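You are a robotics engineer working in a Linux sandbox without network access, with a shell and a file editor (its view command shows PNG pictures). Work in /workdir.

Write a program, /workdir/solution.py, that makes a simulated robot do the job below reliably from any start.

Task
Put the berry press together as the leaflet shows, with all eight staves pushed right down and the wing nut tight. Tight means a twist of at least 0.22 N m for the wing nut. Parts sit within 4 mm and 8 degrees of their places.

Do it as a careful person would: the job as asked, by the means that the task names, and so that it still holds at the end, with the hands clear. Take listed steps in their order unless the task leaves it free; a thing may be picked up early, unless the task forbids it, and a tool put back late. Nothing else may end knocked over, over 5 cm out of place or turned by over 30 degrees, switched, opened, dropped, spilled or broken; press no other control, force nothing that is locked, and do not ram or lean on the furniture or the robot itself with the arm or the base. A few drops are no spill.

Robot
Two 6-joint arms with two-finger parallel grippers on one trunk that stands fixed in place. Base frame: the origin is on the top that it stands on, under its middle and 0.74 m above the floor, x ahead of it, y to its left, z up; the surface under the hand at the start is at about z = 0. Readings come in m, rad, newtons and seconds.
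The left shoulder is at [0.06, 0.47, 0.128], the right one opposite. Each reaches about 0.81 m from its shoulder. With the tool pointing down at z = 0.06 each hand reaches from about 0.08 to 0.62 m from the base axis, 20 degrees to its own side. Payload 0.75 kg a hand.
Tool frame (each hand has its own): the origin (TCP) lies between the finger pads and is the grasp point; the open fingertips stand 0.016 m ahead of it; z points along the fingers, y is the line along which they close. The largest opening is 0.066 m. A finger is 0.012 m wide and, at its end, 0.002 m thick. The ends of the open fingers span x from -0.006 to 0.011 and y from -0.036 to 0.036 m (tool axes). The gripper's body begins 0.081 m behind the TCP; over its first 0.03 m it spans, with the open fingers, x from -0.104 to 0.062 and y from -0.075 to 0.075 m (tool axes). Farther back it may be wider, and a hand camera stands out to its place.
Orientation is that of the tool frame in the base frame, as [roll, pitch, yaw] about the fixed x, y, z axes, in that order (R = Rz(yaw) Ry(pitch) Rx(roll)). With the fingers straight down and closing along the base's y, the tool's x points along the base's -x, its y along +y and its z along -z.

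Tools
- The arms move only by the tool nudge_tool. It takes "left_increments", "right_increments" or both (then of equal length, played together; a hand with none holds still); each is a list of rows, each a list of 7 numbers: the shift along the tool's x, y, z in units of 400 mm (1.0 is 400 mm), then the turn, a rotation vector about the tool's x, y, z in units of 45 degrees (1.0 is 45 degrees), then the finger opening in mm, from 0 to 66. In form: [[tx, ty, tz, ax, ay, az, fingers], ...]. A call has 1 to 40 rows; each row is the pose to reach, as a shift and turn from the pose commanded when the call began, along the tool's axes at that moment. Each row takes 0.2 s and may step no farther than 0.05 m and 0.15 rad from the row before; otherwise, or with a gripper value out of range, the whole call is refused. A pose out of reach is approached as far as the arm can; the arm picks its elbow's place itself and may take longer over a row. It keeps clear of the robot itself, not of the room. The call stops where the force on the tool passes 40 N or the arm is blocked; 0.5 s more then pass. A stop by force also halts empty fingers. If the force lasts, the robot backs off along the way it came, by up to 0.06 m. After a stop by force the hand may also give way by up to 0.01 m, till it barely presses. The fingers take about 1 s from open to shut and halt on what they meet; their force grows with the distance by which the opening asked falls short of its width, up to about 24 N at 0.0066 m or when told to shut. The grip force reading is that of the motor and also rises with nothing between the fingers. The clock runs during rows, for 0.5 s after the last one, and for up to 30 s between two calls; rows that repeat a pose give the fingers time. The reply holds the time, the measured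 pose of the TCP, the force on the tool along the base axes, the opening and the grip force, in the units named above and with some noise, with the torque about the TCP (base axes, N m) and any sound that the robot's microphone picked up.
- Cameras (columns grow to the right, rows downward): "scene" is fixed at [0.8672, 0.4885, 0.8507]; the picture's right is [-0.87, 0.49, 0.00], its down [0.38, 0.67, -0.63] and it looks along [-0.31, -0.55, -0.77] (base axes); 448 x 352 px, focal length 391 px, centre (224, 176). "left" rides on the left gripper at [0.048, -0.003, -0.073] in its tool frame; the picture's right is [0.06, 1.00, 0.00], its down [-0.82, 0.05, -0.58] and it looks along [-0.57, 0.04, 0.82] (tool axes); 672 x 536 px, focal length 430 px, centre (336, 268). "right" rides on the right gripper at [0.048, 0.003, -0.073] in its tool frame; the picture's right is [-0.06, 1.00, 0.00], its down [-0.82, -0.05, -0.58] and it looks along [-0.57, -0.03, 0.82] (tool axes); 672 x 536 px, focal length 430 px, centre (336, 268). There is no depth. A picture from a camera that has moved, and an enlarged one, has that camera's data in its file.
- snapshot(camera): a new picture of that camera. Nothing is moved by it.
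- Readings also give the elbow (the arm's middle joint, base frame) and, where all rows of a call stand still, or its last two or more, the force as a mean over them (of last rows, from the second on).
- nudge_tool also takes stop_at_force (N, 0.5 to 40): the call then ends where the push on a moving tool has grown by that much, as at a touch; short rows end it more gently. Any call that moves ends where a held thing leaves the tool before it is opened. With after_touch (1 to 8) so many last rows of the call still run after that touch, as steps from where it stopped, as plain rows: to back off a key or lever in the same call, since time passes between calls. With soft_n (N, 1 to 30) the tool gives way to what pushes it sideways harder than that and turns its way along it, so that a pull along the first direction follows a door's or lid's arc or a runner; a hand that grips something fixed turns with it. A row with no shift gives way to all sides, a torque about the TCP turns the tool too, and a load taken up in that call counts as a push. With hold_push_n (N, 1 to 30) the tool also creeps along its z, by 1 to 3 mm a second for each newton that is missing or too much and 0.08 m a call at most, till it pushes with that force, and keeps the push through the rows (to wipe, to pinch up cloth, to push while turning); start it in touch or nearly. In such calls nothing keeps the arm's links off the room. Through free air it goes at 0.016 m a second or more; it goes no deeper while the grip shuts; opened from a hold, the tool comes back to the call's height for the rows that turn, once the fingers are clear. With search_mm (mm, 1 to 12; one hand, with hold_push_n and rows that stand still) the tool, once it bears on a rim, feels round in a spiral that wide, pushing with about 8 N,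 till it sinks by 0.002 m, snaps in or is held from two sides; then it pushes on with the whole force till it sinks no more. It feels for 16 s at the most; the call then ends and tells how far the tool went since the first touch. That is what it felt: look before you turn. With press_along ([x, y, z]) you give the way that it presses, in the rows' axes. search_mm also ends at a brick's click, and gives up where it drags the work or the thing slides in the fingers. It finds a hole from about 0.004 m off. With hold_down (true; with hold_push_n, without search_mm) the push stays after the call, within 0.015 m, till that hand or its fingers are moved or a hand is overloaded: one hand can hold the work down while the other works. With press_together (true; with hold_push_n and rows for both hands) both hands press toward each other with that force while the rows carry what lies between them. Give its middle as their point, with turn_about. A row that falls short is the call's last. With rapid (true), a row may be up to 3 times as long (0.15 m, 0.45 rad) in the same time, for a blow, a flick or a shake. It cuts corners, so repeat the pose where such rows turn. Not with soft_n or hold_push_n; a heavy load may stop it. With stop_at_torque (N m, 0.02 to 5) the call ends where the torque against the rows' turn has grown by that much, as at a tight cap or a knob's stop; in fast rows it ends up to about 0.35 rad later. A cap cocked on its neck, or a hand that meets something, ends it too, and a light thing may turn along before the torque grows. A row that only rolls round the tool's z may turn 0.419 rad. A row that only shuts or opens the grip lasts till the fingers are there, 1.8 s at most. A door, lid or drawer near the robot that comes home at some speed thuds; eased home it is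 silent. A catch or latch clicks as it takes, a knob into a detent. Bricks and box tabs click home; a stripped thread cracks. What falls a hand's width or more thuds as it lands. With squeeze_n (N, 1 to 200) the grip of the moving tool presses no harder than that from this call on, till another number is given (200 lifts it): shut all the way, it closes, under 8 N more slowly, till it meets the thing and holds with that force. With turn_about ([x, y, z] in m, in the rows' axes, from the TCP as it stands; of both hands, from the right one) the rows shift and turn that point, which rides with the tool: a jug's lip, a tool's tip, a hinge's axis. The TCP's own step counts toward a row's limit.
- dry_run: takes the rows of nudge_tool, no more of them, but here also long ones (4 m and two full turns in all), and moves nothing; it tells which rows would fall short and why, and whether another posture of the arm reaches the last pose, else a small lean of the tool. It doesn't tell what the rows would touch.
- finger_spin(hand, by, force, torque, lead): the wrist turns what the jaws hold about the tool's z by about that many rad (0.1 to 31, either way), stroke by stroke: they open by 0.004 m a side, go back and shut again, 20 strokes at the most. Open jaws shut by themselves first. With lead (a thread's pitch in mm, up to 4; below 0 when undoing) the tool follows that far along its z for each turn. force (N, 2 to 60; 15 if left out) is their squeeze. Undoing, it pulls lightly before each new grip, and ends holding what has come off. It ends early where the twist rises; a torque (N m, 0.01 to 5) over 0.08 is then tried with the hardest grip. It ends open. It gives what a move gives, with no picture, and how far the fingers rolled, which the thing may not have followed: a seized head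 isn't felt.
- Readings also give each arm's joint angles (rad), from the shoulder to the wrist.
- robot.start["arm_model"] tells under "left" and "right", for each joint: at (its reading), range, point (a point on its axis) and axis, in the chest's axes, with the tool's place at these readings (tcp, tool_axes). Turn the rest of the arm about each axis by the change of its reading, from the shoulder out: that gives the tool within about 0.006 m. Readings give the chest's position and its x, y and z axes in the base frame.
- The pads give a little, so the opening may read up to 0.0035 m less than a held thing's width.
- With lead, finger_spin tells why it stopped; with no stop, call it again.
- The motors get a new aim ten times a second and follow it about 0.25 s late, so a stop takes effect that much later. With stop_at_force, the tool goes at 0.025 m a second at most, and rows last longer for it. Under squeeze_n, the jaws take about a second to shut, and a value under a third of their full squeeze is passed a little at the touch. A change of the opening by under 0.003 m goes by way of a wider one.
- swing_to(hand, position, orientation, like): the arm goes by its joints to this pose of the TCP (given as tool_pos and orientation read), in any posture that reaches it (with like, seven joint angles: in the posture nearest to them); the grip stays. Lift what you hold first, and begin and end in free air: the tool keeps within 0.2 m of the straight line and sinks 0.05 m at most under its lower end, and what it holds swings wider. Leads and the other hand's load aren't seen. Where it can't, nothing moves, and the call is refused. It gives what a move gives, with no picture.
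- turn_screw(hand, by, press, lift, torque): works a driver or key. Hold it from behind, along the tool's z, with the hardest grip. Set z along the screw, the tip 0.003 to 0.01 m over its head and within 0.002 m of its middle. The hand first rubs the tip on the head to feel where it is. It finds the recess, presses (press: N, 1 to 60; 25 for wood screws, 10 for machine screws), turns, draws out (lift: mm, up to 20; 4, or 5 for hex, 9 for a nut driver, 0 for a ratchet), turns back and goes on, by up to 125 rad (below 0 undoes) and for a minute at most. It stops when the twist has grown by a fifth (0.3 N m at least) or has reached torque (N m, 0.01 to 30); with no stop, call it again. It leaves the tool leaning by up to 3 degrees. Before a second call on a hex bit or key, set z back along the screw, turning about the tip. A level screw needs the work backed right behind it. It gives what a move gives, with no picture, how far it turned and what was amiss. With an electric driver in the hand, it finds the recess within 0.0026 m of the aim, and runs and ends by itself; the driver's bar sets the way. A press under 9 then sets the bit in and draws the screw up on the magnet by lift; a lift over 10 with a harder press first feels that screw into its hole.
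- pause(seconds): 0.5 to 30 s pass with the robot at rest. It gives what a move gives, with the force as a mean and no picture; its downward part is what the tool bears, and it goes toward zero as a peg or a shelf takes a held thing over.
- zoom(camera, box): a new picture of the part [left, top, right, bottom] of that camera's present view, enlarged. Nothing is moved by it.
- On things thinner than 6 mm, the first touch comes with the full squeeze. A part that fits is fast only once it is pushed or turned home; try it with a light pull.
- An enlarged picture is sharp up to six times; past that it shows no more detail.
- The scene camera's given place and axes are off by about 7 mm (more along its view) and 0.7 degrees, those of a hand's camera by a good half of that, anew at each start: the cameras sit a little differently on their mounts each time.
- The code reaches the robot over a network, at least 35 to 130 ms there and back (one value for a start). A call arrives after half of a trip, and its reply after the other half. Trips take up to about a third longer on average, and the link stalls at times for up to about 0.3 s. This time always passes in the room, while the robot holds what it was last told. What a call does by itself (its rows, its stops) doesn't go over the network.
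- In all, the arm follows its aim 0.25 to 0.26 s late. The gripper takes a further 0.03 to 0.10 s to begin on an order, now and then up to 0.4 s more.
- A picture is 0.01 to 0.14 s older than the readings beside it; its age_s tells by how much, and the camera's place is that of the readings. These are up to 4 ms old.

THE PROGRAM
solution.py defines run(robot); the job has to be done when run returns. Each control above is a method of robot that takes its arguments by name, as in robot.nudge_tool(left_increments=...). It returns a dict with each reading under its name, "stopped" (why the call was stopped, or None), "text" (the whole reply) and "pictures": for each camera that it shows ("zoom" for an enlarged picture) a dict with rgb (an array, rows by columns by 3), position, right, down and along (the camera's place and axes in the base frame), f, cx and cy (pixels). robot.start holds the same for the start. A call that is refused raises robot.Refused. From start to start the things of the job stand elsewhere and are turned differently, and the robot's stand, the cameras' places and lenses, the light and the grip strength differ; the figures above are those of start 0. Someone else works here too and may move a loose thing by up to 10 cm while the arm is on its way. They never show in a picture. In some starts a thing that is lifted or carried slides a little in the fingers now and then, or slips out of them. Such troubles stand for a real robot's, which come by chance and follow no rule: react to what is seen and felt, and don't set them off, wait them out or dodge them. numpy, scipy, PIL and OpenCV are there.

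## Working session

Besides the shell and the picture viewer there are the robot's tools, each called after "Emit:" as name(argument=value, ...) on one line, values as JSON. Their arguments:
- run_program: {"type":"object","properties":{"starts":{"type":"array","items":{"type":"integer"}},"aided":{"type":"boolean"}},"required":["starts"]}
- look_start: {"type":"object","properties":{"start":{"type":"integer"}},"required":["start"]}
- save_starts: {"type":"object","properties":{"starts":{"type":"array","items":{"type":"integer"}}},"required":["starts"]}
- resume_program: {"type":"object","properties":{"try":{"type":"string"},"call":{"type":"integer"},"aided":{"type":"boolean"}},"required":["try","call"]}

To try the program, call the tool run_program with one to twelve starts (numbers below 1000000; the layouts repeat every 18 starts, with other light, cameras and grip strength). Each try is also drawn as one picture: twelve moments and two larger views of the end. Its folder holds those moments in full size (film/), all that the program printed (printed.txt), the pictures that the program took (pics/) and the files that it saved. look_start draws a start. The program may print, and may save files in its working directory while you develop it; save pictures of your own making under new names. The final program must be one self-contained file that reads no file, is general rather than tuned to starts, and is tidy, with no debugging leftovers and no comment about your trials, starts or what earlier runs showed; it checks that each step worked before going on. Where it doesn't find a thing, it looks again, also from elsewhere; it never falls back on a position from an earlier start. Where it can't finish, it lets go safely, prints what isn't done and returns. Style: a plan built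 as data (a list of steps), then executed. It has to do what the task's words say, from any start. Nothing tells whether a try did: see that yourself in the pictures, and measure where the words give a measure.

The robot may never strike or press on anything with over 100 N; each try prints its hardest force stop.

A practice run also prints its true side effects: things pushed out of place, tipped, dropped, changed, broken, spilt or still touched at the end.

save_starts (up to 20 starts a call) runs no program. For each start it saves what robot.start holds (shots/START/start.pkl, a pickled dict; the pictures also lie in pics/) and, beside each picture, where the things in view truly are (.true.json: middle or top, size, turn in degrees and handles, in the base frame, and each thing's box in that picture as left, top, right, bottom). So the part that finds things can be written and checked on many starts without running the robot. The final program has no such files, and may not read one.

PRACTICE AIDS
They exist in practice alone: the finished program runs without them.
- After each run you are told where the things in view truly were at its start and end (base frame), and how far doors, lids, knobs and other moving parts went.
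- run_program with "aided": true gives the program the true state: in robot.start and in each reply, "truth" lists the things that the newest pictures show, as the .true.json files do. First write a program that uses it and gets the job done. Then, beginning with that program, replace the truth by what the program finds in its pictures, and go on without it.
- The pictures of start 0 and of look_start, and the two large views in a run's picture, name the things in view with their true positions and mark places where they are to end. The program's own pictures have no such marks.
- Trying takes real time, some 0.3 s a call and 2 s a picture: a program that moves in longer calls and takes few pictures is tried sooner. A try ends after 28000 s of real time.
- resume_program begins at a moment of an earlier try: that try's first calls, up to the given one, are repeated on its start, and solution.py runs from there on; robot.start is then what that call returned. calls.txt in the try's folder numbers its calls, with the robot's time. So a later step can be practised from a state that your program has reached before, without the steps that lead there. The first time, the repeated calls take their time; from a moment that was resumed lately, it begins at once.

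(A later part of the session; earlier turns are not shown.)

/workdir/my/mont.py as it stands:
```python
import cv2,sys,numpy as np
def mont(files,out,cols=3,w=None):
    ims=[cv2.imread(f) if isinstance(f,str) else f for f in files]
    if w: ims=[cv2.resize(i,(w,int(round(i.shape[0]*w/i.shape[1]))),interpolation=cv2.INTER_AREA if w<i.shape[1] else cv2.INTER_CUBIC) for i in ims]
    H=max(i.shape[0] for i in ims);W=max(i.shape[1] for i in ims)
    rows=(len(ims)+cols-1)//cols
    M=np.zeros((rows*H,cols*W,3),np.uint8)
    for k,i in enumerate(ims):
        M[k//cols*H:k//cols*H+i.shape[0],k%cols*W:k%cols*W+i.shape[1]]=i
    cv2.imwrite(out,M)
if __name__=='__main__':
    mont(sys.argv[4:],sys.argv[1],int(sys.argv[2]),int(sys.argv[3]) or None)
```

Emit:
run_program(starts=[0,3])

```text
start 0: the program ran to its end; ended at 67 s after 23 calls; force stops 0; side effects: none; picture: runs/013_start0/film.png
truly, at the start (base frame, m): press pan middle [0.55, -0.017, 0.1], turned 92.0 degrees; stave cage middle [0.339, -0.378, 0.042], turned -24.0 degrees; oak stave middle [0.525, 0.105, 0.02], turned -160.0 degrees; oak stave middle [0.525, 0.167, 0.02], turned -160.0 degrees; oak stave middle [0.525, 0.229, 0.02], turned -160.0 degrees; oak stave middle [0.525, 0.291, 0.02], turned -160.0 degrees; oak stave middle [0.405, 0.105, 0.02], turned -160.0 degrees; oak stave middle [0.405, 0.167, 0.02], turned -160.0 degrees; oak stave middle [0.405, 0.229, 0.02], turned -160.0 degrees; oak stave middle [0.405, 0.291, 0.02], turned -160.0 degrees; drain tube middle [0.318, -0.238, 0.013], turned 88.0 degrees; pressing plate middle [0.546, -0.485, 0.026], turned -39.0 degrees; pressing block middle [0.626, -0.312, 0.022], turned 121.0 degrees; pressing block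 middle [0.396, -0.002, 0.022], turned -174.0 degrees; thrust collar middle [0.694, 0.097, 0.014], turned -91.0 degrees; wing nut middle [0.646, 0.195, 0.028], turned -179.0 degrees
truly, at the end (base frame, m): press pan middle [0.55, -0.017, 0.1], turned 92.0 degrees; stave cage middle [0.339, -0.378, 0.042], turned -24.0 degrees; oak stave middle [0.525, 0.105, 0.02], turned -160.0 degrees; oak stave middle [0.525, 0.167, 0.02], turned -160.0 degrees; oak stave middle [0.525, 0.229, 0.02], turned -160.0 degrees; oak stave middle [0.525, 0.291, 0.02], turned -160.0 degrees; oak stave middle [0.405, 0.105, 0.02], turned -160.0 degrees; oak stave middle [0.405, 0.167, 0.02], turned -160.0 degrees; oak stave middle [0.405, 0.229, 0.02], turned -160.0 degrees; oak stave middle [0.405, 0.291, 0.02], turned -160.0 degrees; drain tube middle [0.318, -0.238, 0.013], turned 88.0 degrees; pressing plate middle [0.546, -0.485, 0.026], turned -39.0 degrees; pressing block middle [0.626, -0.312, 0.022], turned 121.0 degrees; pressing block middle [0.396, -0.002, 0.022], turned -174.0 degrees; thrust collar middle [0.694, 0.097, 0.014], turned -91.0 degrees; wing nut middle [0.646, 0.195, 0.028], turned -179.0 degrees
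bring the pan within reach: neither hand can get at the thrust collar
bring the pan within reach: neither hand can get at the thrust collar
bring the pan within reach: neither hand can get at the thrust collar
bring the pan within reach: neither hand can get at the thrust collar
GAVE UP at bring the pan within reach
calls 23 sim 67 s real 112 s cpu 56 s

start 3: the program ran to its end; ended at 485 s after 229 calls; force stops 0; side effects: none; picture: runs/013_start3/film.png
truly, at the start (base frame, m): press pan middle [0.489, -0.051, 0.1], turned 92.0 degrees; stave cage middle [0.479, -0.31, 0.044], turned 92.0 degrees; oak stave middle [0.513, 0.104, 0.02], turned 6.0 degrees; oak stave middle [0.512, 0.166, 0.02], turned 6.0 degrees; oak stave middle [0.51, 0.228, 0.02], turned 6.0 degrees; oak stave middle [0.509, 0.29, 0.02], turned 6.0 degrees; oak stave middle [0.393, 0.101, 0.02], turned 6.0 degrees; oak stave middle [0.392, 0.163, 0.02], turned 6.0 degrees; oak stave middle [0.39, 0.225, 0.02], turned 6.0 degrees; oak stave middle [0.389, 0.287, 0.02], turned 6.0 degrees; drain tube middle [0.605, -0.437, 0.039], turned -178.0 degrees; pressing plate middle [0.413, -0.491, 0.025], turned -35.0 degrees; pressing block middle [0.609, -0.277, 0.022], turned 8.0 degrees; pressing block middle [0.534, -0.48, 0.015], turned 4.0 degrees; thrust collar middle [0.631, 0.273, 0.019], turned -23.0 degrees; wing nut middle [0.606, 0.197, 0.028], turned 92.0 degrees
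truly, at the end (base frame, m): press pan middle [0.471, -0.215, 0.1], turned 112.0 degrees; stave cage middle [0.46, -0.219, 0.074], turned 110.0 degrees; oak stave middle [0.514, 0.104, 0.02], turned 30.0 degrees; oak stave middle [0.512, 0.166, 0.02], turned 30.0 degrees; oak stave middle [0.51, 0.228, 0.02], turned 30.0 degrees; oak stave middle [0.509, 0.29, 0.02], turned 30.0 degrees; oak stave middle [0.394, 0.101, 0.02], turned 30.0 degrees; oak stave middle [0.413, -0.236, 0.084], turned -160.0 degrees; oak stave middle [0.414, -0.197, 0.084], turned 156.0 degrees; oak stave middle [0.443, -0.171, 0.084], turned 111.0 degrees; drain tube middle [0.605, -0.437, 0.039], turned -178.0 degrees; pressing plate middle [0.413, -0.491, 0.025], turned -35.0 degrees; pressing block middle [0.609, -0.277, 0.022], turned 8.0 degrees; pressing block middle [0.534, -0.48, 0.015], turned 4.0 degrees; thrust collar middle [0.631, 0.273, 0.019], turned -23.0 degrees; wing nut middle [0.606, 0.197, 0.028], turned 92.0 degrees
cage 0.7189939134551199 [-0.16 -0.2   1.79] 1.015144561236781
fit stave 1: the stave does not go in
stave 0.774527214482564 [ 0.37 -0.83  0.83] 0.781428599879095
stave 0.7549367004180982 [ 0.44 -0.45  0.98] 0.5697882651812333
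stave 0.7614761872641755 [ 0.11 -0.56  0.7 ] 0.8649215899727618
calls 229 sim 485 s real 694 s cpu 89 s
```

```bash
cd /workdir/runs; sed -n '/step 3/,$p' 013_start3/log.txt | cut -c1-170 | head -170
```

```text
[72 165] ==== step 3 fit stave 1
[72 165] fetch_stave
[72 165] pick left stave 
[73 170]   l 16 rows at [412. 292.  86.] err [ 0.7 -1.2 -0.9] 0.3° dq [-0.  3. -1.  4. -5. -1.] w46.1
[74 170]   see#60 left>stave ok 0.80 n101 [-0.2 -1.2  0.8] [-0.3 -0.  -0.2] sd [2.5 1.6 1.4]
[74 170]   see#61 left>stave ok 0.74 n134 [ 0.1 -1.1 -1.1] [-0.  -0.2 -0.2] sd [0.9 1.  1.2]
[74 170]   see#62 left>stave ok 0.86 n71 [ 0.5 -0.6 -1.5] [-0.1 -0.2 -0.1] sd [2.1 2.1 0.9]
[75 173]   l 9 rows at [411. 291.  34.] err [-0.1 -0.1  1.9] 0.4° dq [-2. -2. -4.  6.  9. -2.] w46.1
[76 175]   l 5 rows at [410. 291.  34.] err [-0.4 -0.5  1.8] 0.5° dq [ 1. -7.  4.  2. -4.  5.] w46.1
[76 175] shut_on left stave 
[78 178]   l 5 rows at [409. 292.  73.] err [-1.5  0.2 -3.6] 0.8° dq [1. 8. 2. 1. 1. 8.] w27.0
[79 183]   l 19 rows at [396.  61. 107.] err [ 1.1  0.6 -3.1] 0.5° dq [-2.  4.  1. -3. -4.  3.] w27.0
[80 183]   see#63 left>stave ok 0.84 n75 [ 0.3 -0.3 -0.8] [1.7 0.1 0.6] sd [1.5 1.6 1.9]
[81 188]   r 19 rows at [354. -20. 191.] err [ 1.2 -1.4  1.1] 0.9° dq [-2. -4.  4. -7. -5. -9.] w29.8
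[82 188]   see#64 right>stave ok 0.65 n71 [ 3.2  1.  -0.9] [-0.6 -0.  -0. ] sd [2.9 1.7 2.1]
[83 191]   r 9 rows at [372.  17. 149.] err [1.  0.4 0.8] 0.4° dq [  0.   3.  -9. -10.   9.  14.] w29.8
[83 191] shut_on right stave 
[86 195]   l 6 rows at [436.  93. 147.] err [1.  0.9 0.6] 0.4° dq [-2. -4.  2. -5. -3. -1.] w46.1
[87 202]   r 30 rows at [ 446. -168.  199.] err [-0.3  1.1  1.1] 0.4° dq [ 1. -2. -0.  3. -3.  5.] w9.6
[87 202] enter stave 
[87 202] line_up stave  
[88 202]   see#65 right>pan ok 0.52 n144 [ 0.3 -1.   1.3] [ 0.1 -0.2 -0. ] sd [1.  1.  0.7]
[88 202]   see#66 right>cage ok 0.70 n284 [ 0.1 -0.2 -0.1] [-0.  0. -0.] sd [0.6 0.5 1. ]
[88 202]   see#67 right>stave ok 0.63 n93 [-1.2 -0.3 -2.6] [ 0.4 -0.5 -0.3] sd [2.1 1.  1.9]
[89 205]   r 10 rows at [ 448. -169.  194.] err [ 0.4 -0.6  0.8] 0.2° dq [-3. -2.  1.  3. -2. -2.] w9.6
[90 205]   see#68 right>pan ok 0.50 n151 [-0.1  0.   0.5] [ 0.1 -0.   0. ] sd [0.5 0.5 0.6]
[90 205]   see#69 right>cage ok 0.71 n274 [-0.   0.1 -0.2] [-0.  0. -0.] sd [0.4 0.3 0.7]
[90 205]   see#70 right>stave ok 0.60 n106 [-0.9 -0.5 -0. ] [-0.9  1.7 -0.1] sd [1.5 0.7 1.2]
[91 208]   r 10 rows at [ 447. -169.  192.] err [-0.1 -0.2 -0.6] 0.3° dq [ 1.  3. -2. -2.  4.  2.] w9.6
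[92 208]   see#71 right>pan ok 0.54 n152 [ 0.1 -0.2  0.6] [ 0. -0.  0.] sd [0.6 0.5 0.6]
[92 208]   see#72 right>cage ok 0.68 n277 [ 0.1  0.1 -0.2] [-0.  0. -0.] sd [0.4 0.3 0.6]
[92 208]   see#73 right>stave ok 0.61 n116 [-0.4 -0.4 -0.1] [-0.8  1.1 -0. ] sd [1.5 0.7 1.2]
[93 212]   r 10 rows at [ 447. -169.  192.] err [-0.3 -0.5 -0.6] 0.2° dq [-1. -4.  8.  1. -6.  1.] w9.6
[94 212]   see#74 right>pan ok 0.51 n147 [-0.1  0.  -0.8] [-0.  -0.1  0. ] sd [0.6 0.5 0.6]
[94 212]   see#75 right>cage ok 0.69 n271 [ 0.3 -0.1  0.4] [-0. -0. -0.] sd [0.4 0.3 0.6]
[94 212]   see#76 right>stave ok 0.59 n94 [1.4 0.7 0. ] [ 1.4 -2.8 -0.1] sd [1.5 0.7 1.2]
[95 215]   r 10 rows at [ 448. -168.  194.] err [ 0.1 -0.2  1.2] 0.2° dq [ 1.  1. -6. -3.  6.  1.] w9.6
[96 217]   r 7 rows at [ 447. -167.  188.] err [-0.7  1.5 12.2] 1.5° dq [  1. -18. -10.   5.   3.  -3.] w9.6
[97 218]   r 3 rows at [ 447. -167.  196.] err [-0.7  1.4 -1. ] 0.4° dq [ 2. -0.  4.  4. -5. -4.] w9.6
[97 218] line_up stave  
[98 218]   see#77 right>pan ok 0.52 n147 [-0.1 -0.5  0.8] [0.1 0.  0. ] sd [0.7 0.7 0.6]
[98 218]   see#78 right>cage ok 0.70 n281 [-0.  -0.1  0. ] [ 0. -0. -0.] sd [0.4 0.3 0.6]
[98 218]   see#79 right>stave ok 0.67 n102 [-0.4 -0.4  0.1] [-0.7  0.9  0.3] sd [1.4 0.7 1.2]
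[99 222]   r 10 rows at [ 449. -167.  193.] err [1.1 1.  0.7] 0.4° dq [ -1.   5. -11.   3.   4.  -6.] w9.6
[100 224]   r 10 rows at [ 448. -169.  192.] err [ 0.3 -0.2 -0.7] 0.3° dq [-2. -1.  5.  2. -5.  3.] w9.6
[101 224]   see#80 right>pan ok 0.50 n152 [ 0.  -0.   0.5] [ 0.1 -0.   0. ] sd [0.6 0.6 0.6]
[101 224]   see#81 right>cage ok 0.71 n274 [-0.   0.  -0.1] [-0.  0. -0.] sd [0.3 0.3 0.6]
[101 224]   see#82 right>stave ok 0.61 n102 [-0.1  0.2 -0.1] [0.2 0.2 0.1] sd [1.5 0.7 1.2]
[102 227]   r 7 rows at [ 447. -169.  184.] err [ 0.  -0.4  6.6] 0.7° dq [ -0. -10.  -6.  -1.   4.   3.] w9.6
[103 228]   r 3 rows at [ 447. -168.  198.] err [-0.3  0.4 -0.8] 0.1° dq [ 1.  1.  2.  0. -1.  2.] w9.6
[103 228] line_up stave  
[104 228]   see#83 right>pan ok 0.53 n145 [-0.  -0.   0.7] [ 0.1 -0.   0. ] sd [0.7 0.6 0.6]
[104 228]   see#84 right>cage ok 0.70 n282 [-0.   0.1 -0. ] [-0.  0. -0.] sd [0.3 0.3 0.6]
[104 228]   see#85 right>stave ok 0.61 n116 [-1.1 -0.3  0.3] [-0.6  1.9  0.2] sd [1.5 0.7 1.2]
[105 232]   r 10 rows at [ 446. -169.  193.] err [-0.8 -0.1  0.1] 0.3° dq [ 2. -1.  1. -2.  2. -3.] w9.6
[106 234]   r 10 rows at [ 447. -168.  191.] err [-0.3  0.3 -1.2] 0.2° dq [ 2.  3. -1. -2.  2.  2.] w9.6
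[107 234]   see#86 right>pan ok 0.52 n148 [ 0.1 -0.1  0.7] [ 0. -0.  0.] sd [0.6 0.6 0.6]
[107 234]   see#87 right>cage ok 0.66 n268 [0.1 0.1 0.1] [-0. -0. -0.] sd [0.3 0.3 0.6]
[107 234]   see#88 right>stave ok 0.63 n125 [-0.4 -0.  -0.2] [-0.3  1.3  0.1] sd [1.5 0.7 1.2]
[108 238]   r 10 rows at [ 447. -168.  194.] err [-0.1  0.3  1.1] 0.2° dq [ 1. -2.  0.  0. -2.  0.] w9.6
[109 238]   see#89 right>pan ok 0.51 n145 [ 0.  -0.1 -1.1] [ 0.  -0.1  0. ] sd [0.5 0.5 0.5]
[109 238]   see#90 right>cage ok 0.71 n266 [ 0.2 -0.1  0.2] [-0.  0.  0.] sd [0.3 0.3 0.5]
[109 238]   see#91 right>stave ok 0.66 n101 [1.4 0.5 0.1] [ 1.1 -3.   0.1] sd [1.5 0.7 1.2]
[110 242]   r 10 rows at [ 448. -168.  191.] err [ 0.2 -0.1 -1.3] 0.4° dq [-2. -2.  8.  4. -8.  3.] w9.6
[111 242]   see#92 right>pan ok 0.55 n152 [ 0.1 -0.2  0.7] [-0. -0. -0.] sd [0.6 0.5 0.5]
[111 242]   see#93 right>cage ok 0.67 n280 [-0.   0.  -0.2] [-0.  0. -0.] sd [0.3 0.3 0.5]
[111 242]   see#94 right>stave ok 0.62 n119 [-0.5 -0.2 -0.6] [-0.8  2.   0. ] sd [1.5 0.7 1.2]
[112 245]   r 10 rows at [ 447. -169.  194.] err [ 0.7 -0.1  0.4] 0.3° dq [-1.  4. -7. -1.  5. -5.] w9.6
[113 247]   r 7 rows at [ 445. -169.  185.] err [-1.9 -0.1  8.1] 0.6° dq [  3. -14.  -4.  -3.   8.   2.] w9.6
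[114 248]   r 3 rows at [ 445. -168.  199.] err [-1.9  0.4  0.1] 0.1° dq [ 3. -6.  9.  1. -4.  2.] w9.6
[114 248] line_up stave  
[115 248]   see#95 right>pan ok 0.49 n149 [ 0.1 -0.2  0.7] [ 0. -0.  0.] sd [0.7 0.7 0.6]
[115 248]   see#96 right>cage ok 0.68 n278 [-0.   0.3 -0.1] [ 0.   0.  -0.1] sd [0.3 0.3 0.6]
[115 248]   see#97 right>stave ok 0.65 n124 [-0.6 -0.2  0.2] [-0.3  0.8  0.1] sd [1.5 0.7 1.2]
[116 252]   r 10 rows at [ 446. -168.  194.] err [-0.2  0.6  1.2] 0.2° dq [  2.   4. -10.  -1.   9.  -1.] w9.6
[117 252]   see#98 right>pan ok 0.51 n144 [-0.  -0.  -1.1] [-0.  -0.1 -0. ] sd [0.5 0.5 0.5]
[117 252]   see#99 right>cage ok 0.68 n263 [0.2 0.1 0.2] [ 0. -0.  0.] sd [0.3 0.3 0.5]
[117 252]   see#100 right>stave ok 0.69 n104 [1.1 0.5 0.2] [ 1.1 -2.7  0. ] sd [1.5 0.7 1.2]
[118 255]   r 10 rows at [ 447. -169.  192.] err [-0.8 -0.9 -0.6] 0.4° dq [ -2.  -9.  16.   3. -11.   4.] w9.6
[119 258]   r 10 rows at [ 448. -168.  192.] err [ 0.6 -0.1 -0.7] 0.3° dq [ 1.  3. -3. -4.  1. -1.] w9.6
[120 260]   r 10 rows at [ 447. -168.  193.] err [-0.2  0.7  0.5] 0.1° dq [ 1. -0. -1.  2. -0.  1.] w9.6
[121 263]   r 10 rows at [ 447. -168.  192.] err [ 0.   0.1 -0.5] 0.2° dq [ 1.  2. -2. -2.  2. -1.] w9.6
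[122 263]   see#101 right>pan ok 0.55 n152 [ 0.1 -0.3  0.6] [ 0. -0.  0.] sd [0.6 0.6 0.6]
[122 263]   see#102 right>cage ok 0.67 n279 [ 0.   0.2 -0.2] [ 0.  -0.  -0.1] sd [0.3 0.3 0.5]
[122 263]   see#103 right>stave ok 0.63 n109 [-0.8 -0.5  0.5] [-0.6  0.7 -0. ] sd [1.5 0.7 1.2]
[123 266]   r 10 rows at [ 446. -168.  193.] err [-1.3  0.1  0.8] 0.4° dq [ 0. -8. 11.  4. -8. -0.] w9.6
[124 269]   r 10 rows at [ 447. -169.  192.] err [-0.4 -0.9 -0.4] 0.3° dq [ 0. -6. 11. -3. -7.  5.] w9.6
[125 271]   r 10 rows at [ 449. -168.  191.] err [ 1.2 -0.1 -1.1] 0.3° dq [-2.  7. -8.  2.  5. -6.] w9.6
[126 274]   r 10 rows at [ 449. -168.  193.] err [1.3 0.5 0.2] 0.3° dq [ -0.   9. -16.  -2.  11.   3.] w9.6
[127 277]   r 10 rows at [ 447. -169.  194.] err [-0.5 -1.1  1.4] 0.1° dq [-1. -6.  4.  1. -0. -3.] w9.6
[128 277]   see#104 right>pan ok 0.53 n147 [ 0.1 -0.1  0.6] [ 0. -0.  0.] sd [0.7 0.7 0.6]
[128 277]   see#105 right>cage ok 0.68 n278 [ 0.   0.2 -0.1] [ 0.  -0.  -0.1] sd [0.3 0.3 0.5]
[128 277]   see#106 right>stave ok 0.64 n118 [-0.3 -0.4 -0.2] [-0.8  1.  -0. ] sd [1.5 0.7 1.2]
[129 280]   r 10 rows at [ 447. -168.  192.] err [-0.2  0.3 -0.3] 0.2° dq [ 0.  1. -1.  2.  1.  2.] w9.6
[130 282]   r 7 rows at [ 446. -169.  187.] err [-1.1 -0.3 10.1] 1.4° dq [  1. -23.   5.   0.  -6.  -1.] w9.6
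[131 283]   r 3 rows at [ 445. -169.  197.] err [-2.  -0.2 -1.4] 0.2° dq [ 1. -5. 13.  2. -5.  1.] w9.6
[131 283] PRINT fit stave 1: the stave does not go in
[132 285]   r 7 rows at [ 446. -168.  199.] err [-0.8  0.  -0.5] 0.3° dq [ 2. -5. 10. -2. -8.  5.] w9.6
[132 285] enter stave 
[132 285] line_up stave  
[133 285]   see#107 right>pan ok 0.48 n144 [ 0.2 -0.   1. ] [ 0. -0.  0.] sd [0.7 0.7 0.6]
[133 285]   see#108 right>cage ok 0.68 n269 [0.  0.3 0.1] [ 0.  -0.  -0.1] sd [0.4 0.3 0.5]
[133 285]   see#109 right>stave ok 0.64 n104 [ 0.9  0.5 -0.1] [ 0.9 -1.8 -0. ] sd [1.5 0.7 1.2]
[134 288]   r 10 rows at [ 448. -168.  193.] err [0.8 0.2 0.4] 0.1° dq [-0.  1. -4. -1.  0. -1.] w9.6
[135 291]   r 10 rows at [ 448. -168.  192.] err [ 0.4  0.6 -0.8] 0.3° dq [-0.  7. -8.  1.  6. -1.] w9.6
[136 291]   see#110 right>pan ok 0.54 n147 [-0.  -0.4  0.5] [ 0. -0. -0.] sd [0.6 0.6 0.6]
[136 291]   see#111 right>cage ok 0.69 n272 [-0.1  0.1 -0.1] [ 0.   0.  -0.1] sd [0.3 0.3 0.5]
[136 291]   see#112 right>stave ok 0.62 n116 [-1.1 -0.2  0.3] [-0.4  1.8  0.1] sd [1.5 0.7 1.2]
[137 294]   r 10 rows at [ 447. -168.  193.] err [-0.5  0.4  0.3] 0.2° dq [ 0. -1.  1.  3. -0. -1.] w9.6
[138 297]   r 10 rows at [ 447. -169.  192.] err [-0.5 -0.6 -0.1] 0.2° dq [ 1. -4.  6. -3. -3. -1.] w9.6
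[139 300]   r 10 rows at [ 448. -168.  193.] err [ 0.2 -0.   0.5] 0.2° dq [-0.  3. -7. -1.  6. -3.] w9.6
[140 300]   see#113 right>pan ok 0.51 n145 [-0.1 -0.1  0.6] [ 0. -0. -0.] sd [0.6 0.6 0.5]
[140 300]   see#114 right>cage ok 0.68 n271 [-0.   0.3 -0. ] [ 0.   0.  -0.1] sd [0.3 0.3 0.5]
[140 300]   see#115 right>stave ok 0.67 n104 [ 1.   0.4 -0.1] [ 0.7 -1.8  0. ] sd [1.5 0.7 1.2]
[141 303]   r 10 rows at [ 448. -167.  192.] err [ 0.3  0.7 -0.5] 0.1° dq [ 1.  1.  0. -0. -3.  2.] w9.6
[142 306]   r 10 rows at [ 448. -169.  192.] err [-0.1 -0.9 -0.7] 0.1° dq [-2. -4.  8.  1. -5. -2.] w9.6
[143 308]   r 10 rows at [ 447. -167.  193.] err [-0.5  0.7  0.2] 0.1° dq [ 2.  1. -2. -1.  2.  1.] w9.6
[144 308]   see#116 right>pan ok 0.51 n151 [ 0.  -0.3  0.5] [-0.  0.  0.] sd [0.6 0.6 0.6]
[144 308]   see#117 right>cage ok 0.67 n281 [ 0.   0.1 -0.2] [ 0.   0.  -0.1] sd [0.3 0.3 0.5]
[144 308]   see#118 right>stave ok 0.64 n112 [-0.9 -0.4  0.3] [-0.6  1.1 -0. ] sd [1.5 0.7 1.2]
[145 312]   r 10 rows at [ 448. -169.  192.] err [-0.1 -0.5  0.1] 0.3° dq [-2. -4.  6.  3. -5.  2.] w9.6
[146 314]   r 7 rows at [ 447. -169.  186.] err [-1.  -0.8  9.8] 0.9° dq [ -1. -17.  -5.   4.   7.   1.] w9.6
[147 315]   r 3 rows at [ 446. -168.  198.] err [-1.5  0.3  0.3] 0.2° dq [ 1. -1.  1.  2.  3.  3.] w9.6
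[147 315] line_up stave  
[148 315]   see#119 right>pan ok 0.52 n142 [ 0.2 -0.2  0.6] [ 0. -0.  0.] sd [0.7 0.7 0.6]
[148 315]   see#120 right>cage ok 0.65 n278 [ 0.   0.2 -0. ] [ 0.   0.  -0.1] sd [0.3 0.3 0.5]
[148 315]   see#121 right>stave ok 0.67 n105 [ 0.9  0.4 -0.3] [ 0.4 -1.1 -0.1] sd [1.5 0.7 1.2]
[149 319]   r 10 rows at [ 447. -168.  193.] err [-0.4  0.1  0.3] 0.1° dq [ 1.  1. -2. -1.  3.  2.] w9.6
[150 321]   r 7 rows at [ 448. -168.  176.] err [-0.2  0.3  0.4] 0.3° dq [ 1. -4.  6. -2. -7.  2.] w9.6
[151 323]   r 9 rows at [ 448. -167.  127.] err [0.3 0.7 4.1] 0.4° dq [ 1. -5. -6. -0.  4.  4.] w9.6
[151 323] let_go right  cage
[153 326]   r 5 rows at [ 447. -167.  165.] err [-0.9  1.2 -2.6] 0.3° dq [ 1.  3.  4.  4. -4. -1.] w17.7
[153 326] is_seated stave
[154 326]   see#122 right>pan ok 0.48 n139 [ 0.  -0.2  0.4] [-0. -0.  0.] sd [0.7 0.7 0.6]
[154 326]   see#123 right>cage+1 ok 0.57 n310 [-0.3  0.4  0.3] [-0.1 -0.1 -0. ] sd [0.3 0.3 0.5]
[154 326]   see#124 right>stave ok 0.77 n71 [0.7 0.7 0.8] [-0.3  0.7 -0.2] sd [1.2 1.2 3. ]
[154 326] PRINT stave 0.774527214482564 [ 0.37 -0.83  0.83] 0.781428599879095
[154 326] ==== step 4 fit stave 2
[154 326] fetch_stave
[154 326] pick left stave 
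[155 333]   l 20 rows at [413. 231.  85.] err [-1.2  0.4 -1.5] 0.4° dq [ 1.  1.  4. -1. -0. -3.] w46.1
[156 333]   see#125 left>stave ok 0.69 n104 [-0.4  0.1  1.3] [-0.4 -0.1 -0.1] sd [0.9 0.9 0.8]
[156 333]   see#126 left>stave ok 0.69 n134 [ 0.2 -0.4 -0.1] [-0.   0.1  0.2] sd [0.6 0.6 0.8]
[156 333]   see#127 left>stave ok 0.84 n73 [ 0.5 -0.2 -0.1] [0.1 0.3 0.3] sd [2.1 2.1 0.8]
[157 336]   l 9 rows at [414. 230.  33.] err [-0.4 -0.   1. ] 0.2° dq [-0. -2. -0.  2.  3.  2.] w46.0
[157 336] shut_on left stave 
[159 339]   l 5 rows at [414. 230.  73.] err [-0.2 -0.3 -4. ] 0.6° dq [-0. 10. -1.  3. -1.  5.] w27.0
[160 344]   l 19 rows at [395.  61. 108.] err [ 0.7  0.9 -2.8] 0.5° dq [-1.  0.  6. -5. -6. -0.] w27.0
[161 344]   see#128 left>stave ok 0.85 n77 [-0.5  0.  -1.4] [ 0.3 -0.5 -0.3] sd [1.4 1.6 1.9]
[162 350]   r 24 rows at [350. -15. 190.] err [ 0.5 -0.2 -0.3] 0.2° dq [-1.  1. -0. -2. -0. -2.] w30.0
[163 350]   see#129 right>stave ok 0.71 n70 [ 0.8  0.4 -0.3] [ 0.1  0.4 -0.3] sd [1.2 1.3 1.4]
[164 353]   r 9 rows at [365.  17. 147.] err [-1.  -0.3 -1.7] 0.1° dq [ 1. -1.  6.  3. -4. -2.] w30.0
[164 353] shut_on right stave 
[167 358]   l 7 rows at [433.  91. 147.] err [1.5 1.2 0.2] 0.4° dq [-3. -3.  3. -4. -4. -0.] w46.0
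[168 364]   r 24 rows at [ 417. -194.  198.] err [ 0.3 -1.5  1.5] 0.3° dq [-2. -7.  5. -1. -4. -1.] w9.8
[168 364] enter stave 
[168 364] line_up stave  
[169 364]   see#130 right>pan ok 0.49 n203 [-0.3  0.5  0.2] [-0.1  0.   0. ] sd [0.8 0.8 0.6]
[169 364]   see#131 right>cage+1 ok 0.67 n243 [-0.3  0.2  0. ] [ 0. -0. -0.] sd [0.4 0.3 0.6]
[169 364]   see#132 right>stave ok 0.61 n100 [-0.1 -0.6 -0.6] [ 0.1 -0.5 -0.1] sd [1.1 2.  1.9]
[170 367]   r 10 rows at [ 417. -191.  190.] err [ 0.4  0.5 -0.1] 0.3° dq [ 1.  0. -0. -3. -2.  5.] w9.8
[171 367]   see#133 right>pan ok 0.50 n198 [ 0.  -0.2 -0.4] [-0.1 -0.  -0. ] sd [0.5 0.5 0.5]
[171 367]   see#134 right>cage+1 ok 0.64 n241 [-0.   0.   0.2] [ 0.  -0.  -0.1] sd [0.3 0.3 0.5]
[171 367]   see#135 right>stave ok 0.57 n115 [-0.4 -1.2  0.2] [-2.2  0.8 -0.1] sd [0.7 1.4 1.2]
[172 370]   r 10 rows at [ 417. -192.  190.] err [ 0.1  0.5 -0.2] 0.3° dq [-1.  3. -3.  4.  2. -3.] w9.8
[173 370]   see#136 right>pan ok 0.50 n189 [ 0.   0.2 -0. ] [-0.1  0.1  0. ] sd [0.5 0.5 0.5]
[173 370]   see#137 right>cage+1 ok 0.61 n256 [-0.1  0.1  0.1] [ 0.  -0.  -0.1] sd [0.3 0.3 0.5]
[173 370]   see#138 right>stave ok 0.55 n100 [ 0.5  1.3 -0.3] [ 2.1 -0.9  0. ] sd [0.7 1.4 1.2]
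[174 374]   r 10 rows at [ 417. -192.  190.] err [ 0.2 -0.3 -0.1] 0.3° dq [ 1.  3. -4. -4.  5.  3.] w9.8
[175 374]   see#139 right>pan ok 0.54 n191 [ 0.1 -0.   0.2] [-0.1  0.1 -0. ] sd [0.5 0.5 0.5]
```

```bash
cd /workdir/runs/013_start3; python3 - <<'E'
import sys; sys.path.insert(0,'/workdir/my')
from mont import *
fs=['see63.jpg','see64.jpg','see72.jpg','see73.jpg','see76.jpg','see135.jpg']
ims=[cv2.imread(f) for f in fs]
ims=[i[150:850,350:1000] if k!=1 else i[150:850,350:1000] for k,i in enumerate(ims)]
mont(ims,'/workdir/my/a.png',3)
E
```

```text
(no output)
```

View /workdir/my/a.png

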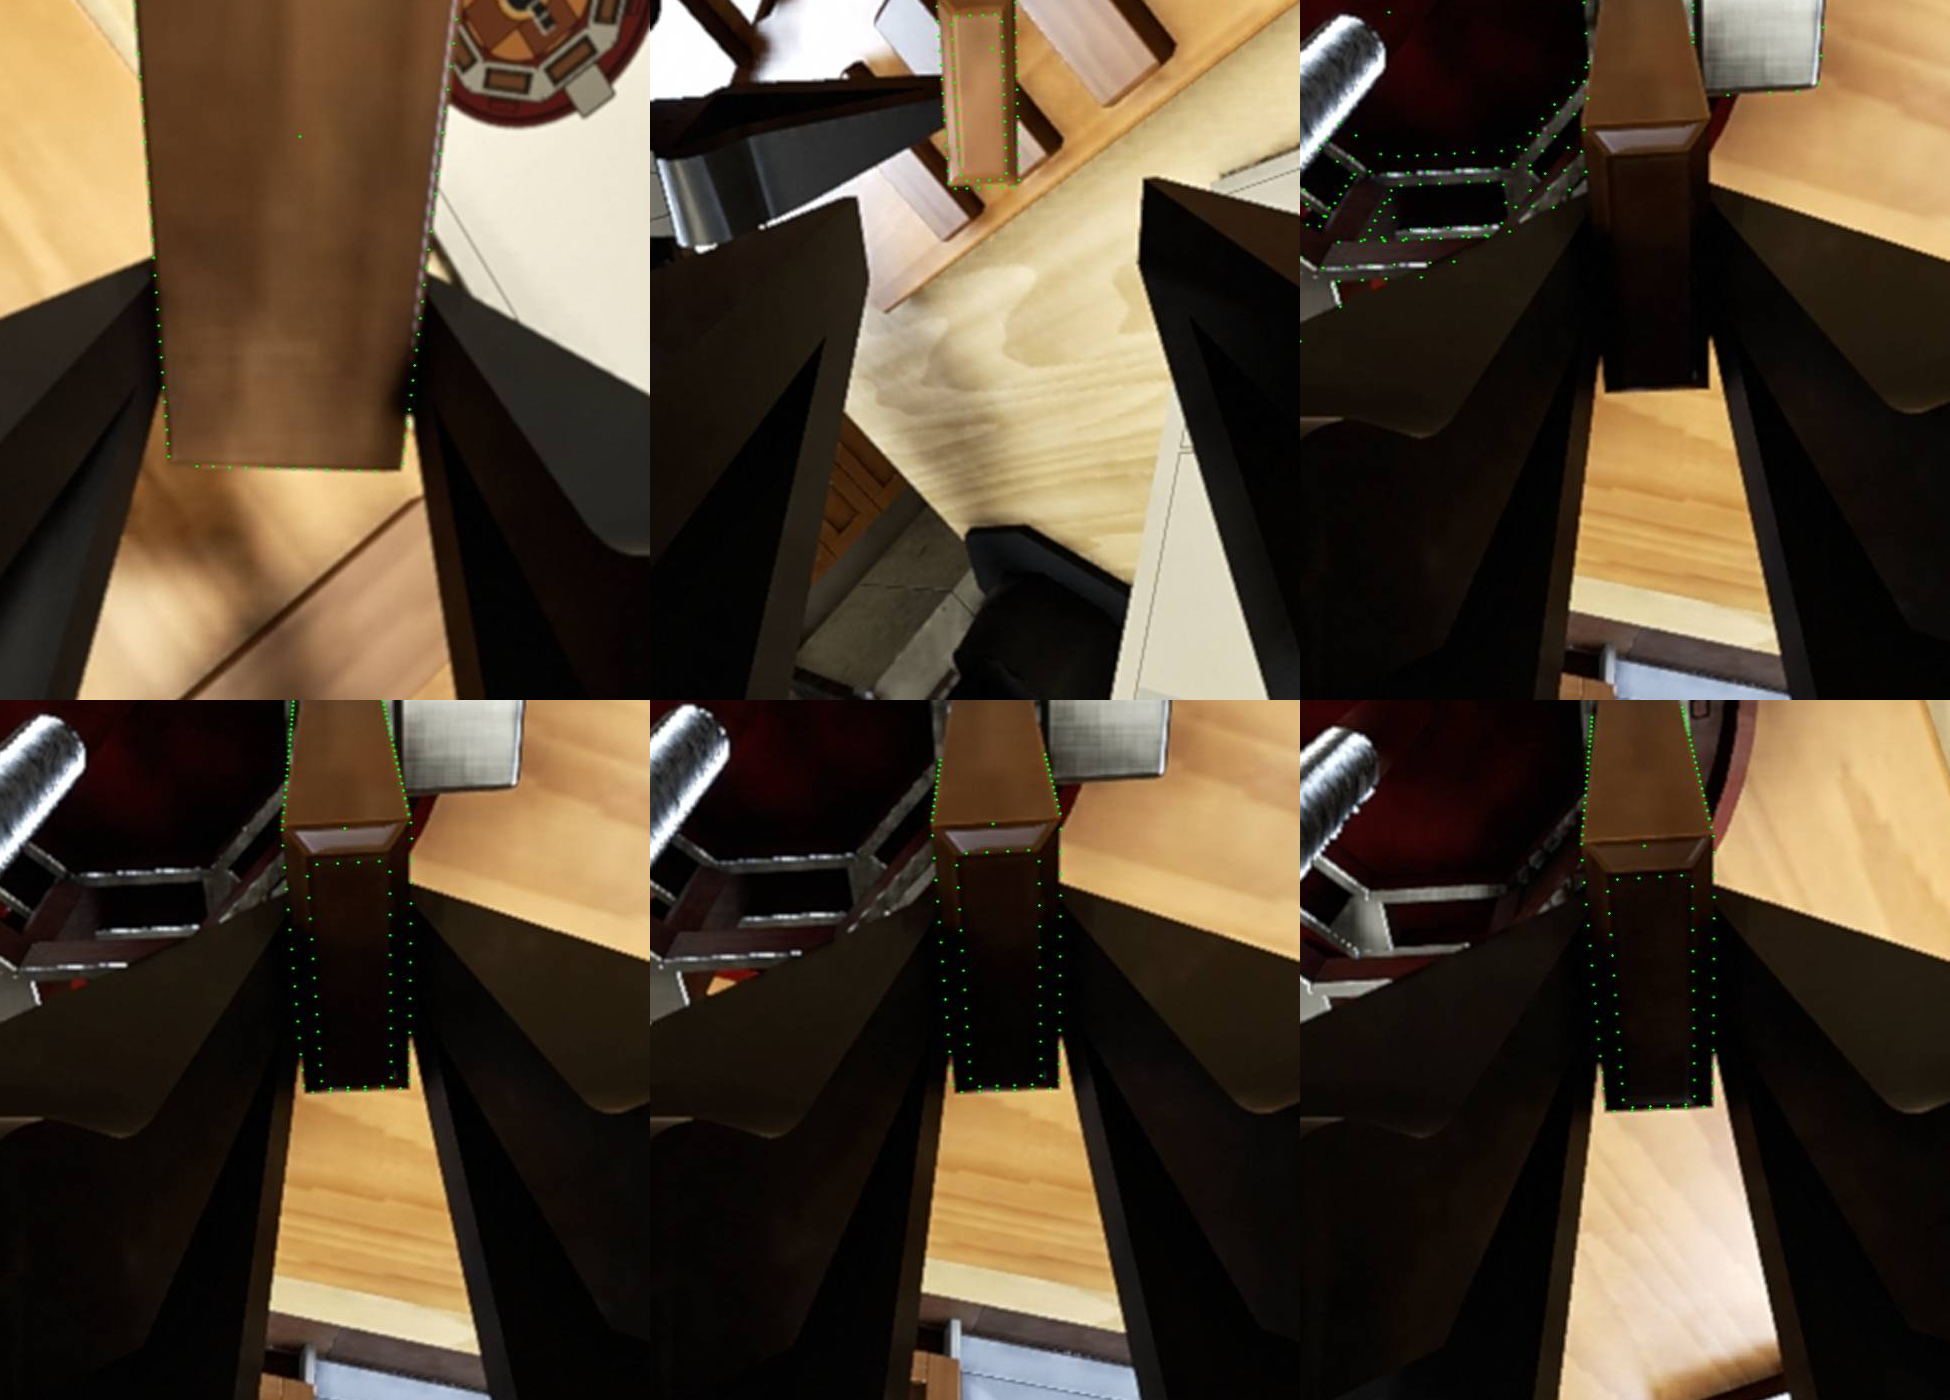

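```bash
cd /workdir/runs/013_start3; python3 - <<'E'
import sys; sys.path.insert(0,'/workdir/my')
from mont import *
fs=['see73.jpg','see76.jpg','see135.jpg','see72.jpg','see75.jpg','see134.jpg']
ims=[cv2.imread(f)[0:340,510:870] for f in fs]
mont(ims,'/workdir/my/a.png',3,620)
E
```

```text
(no output)
```

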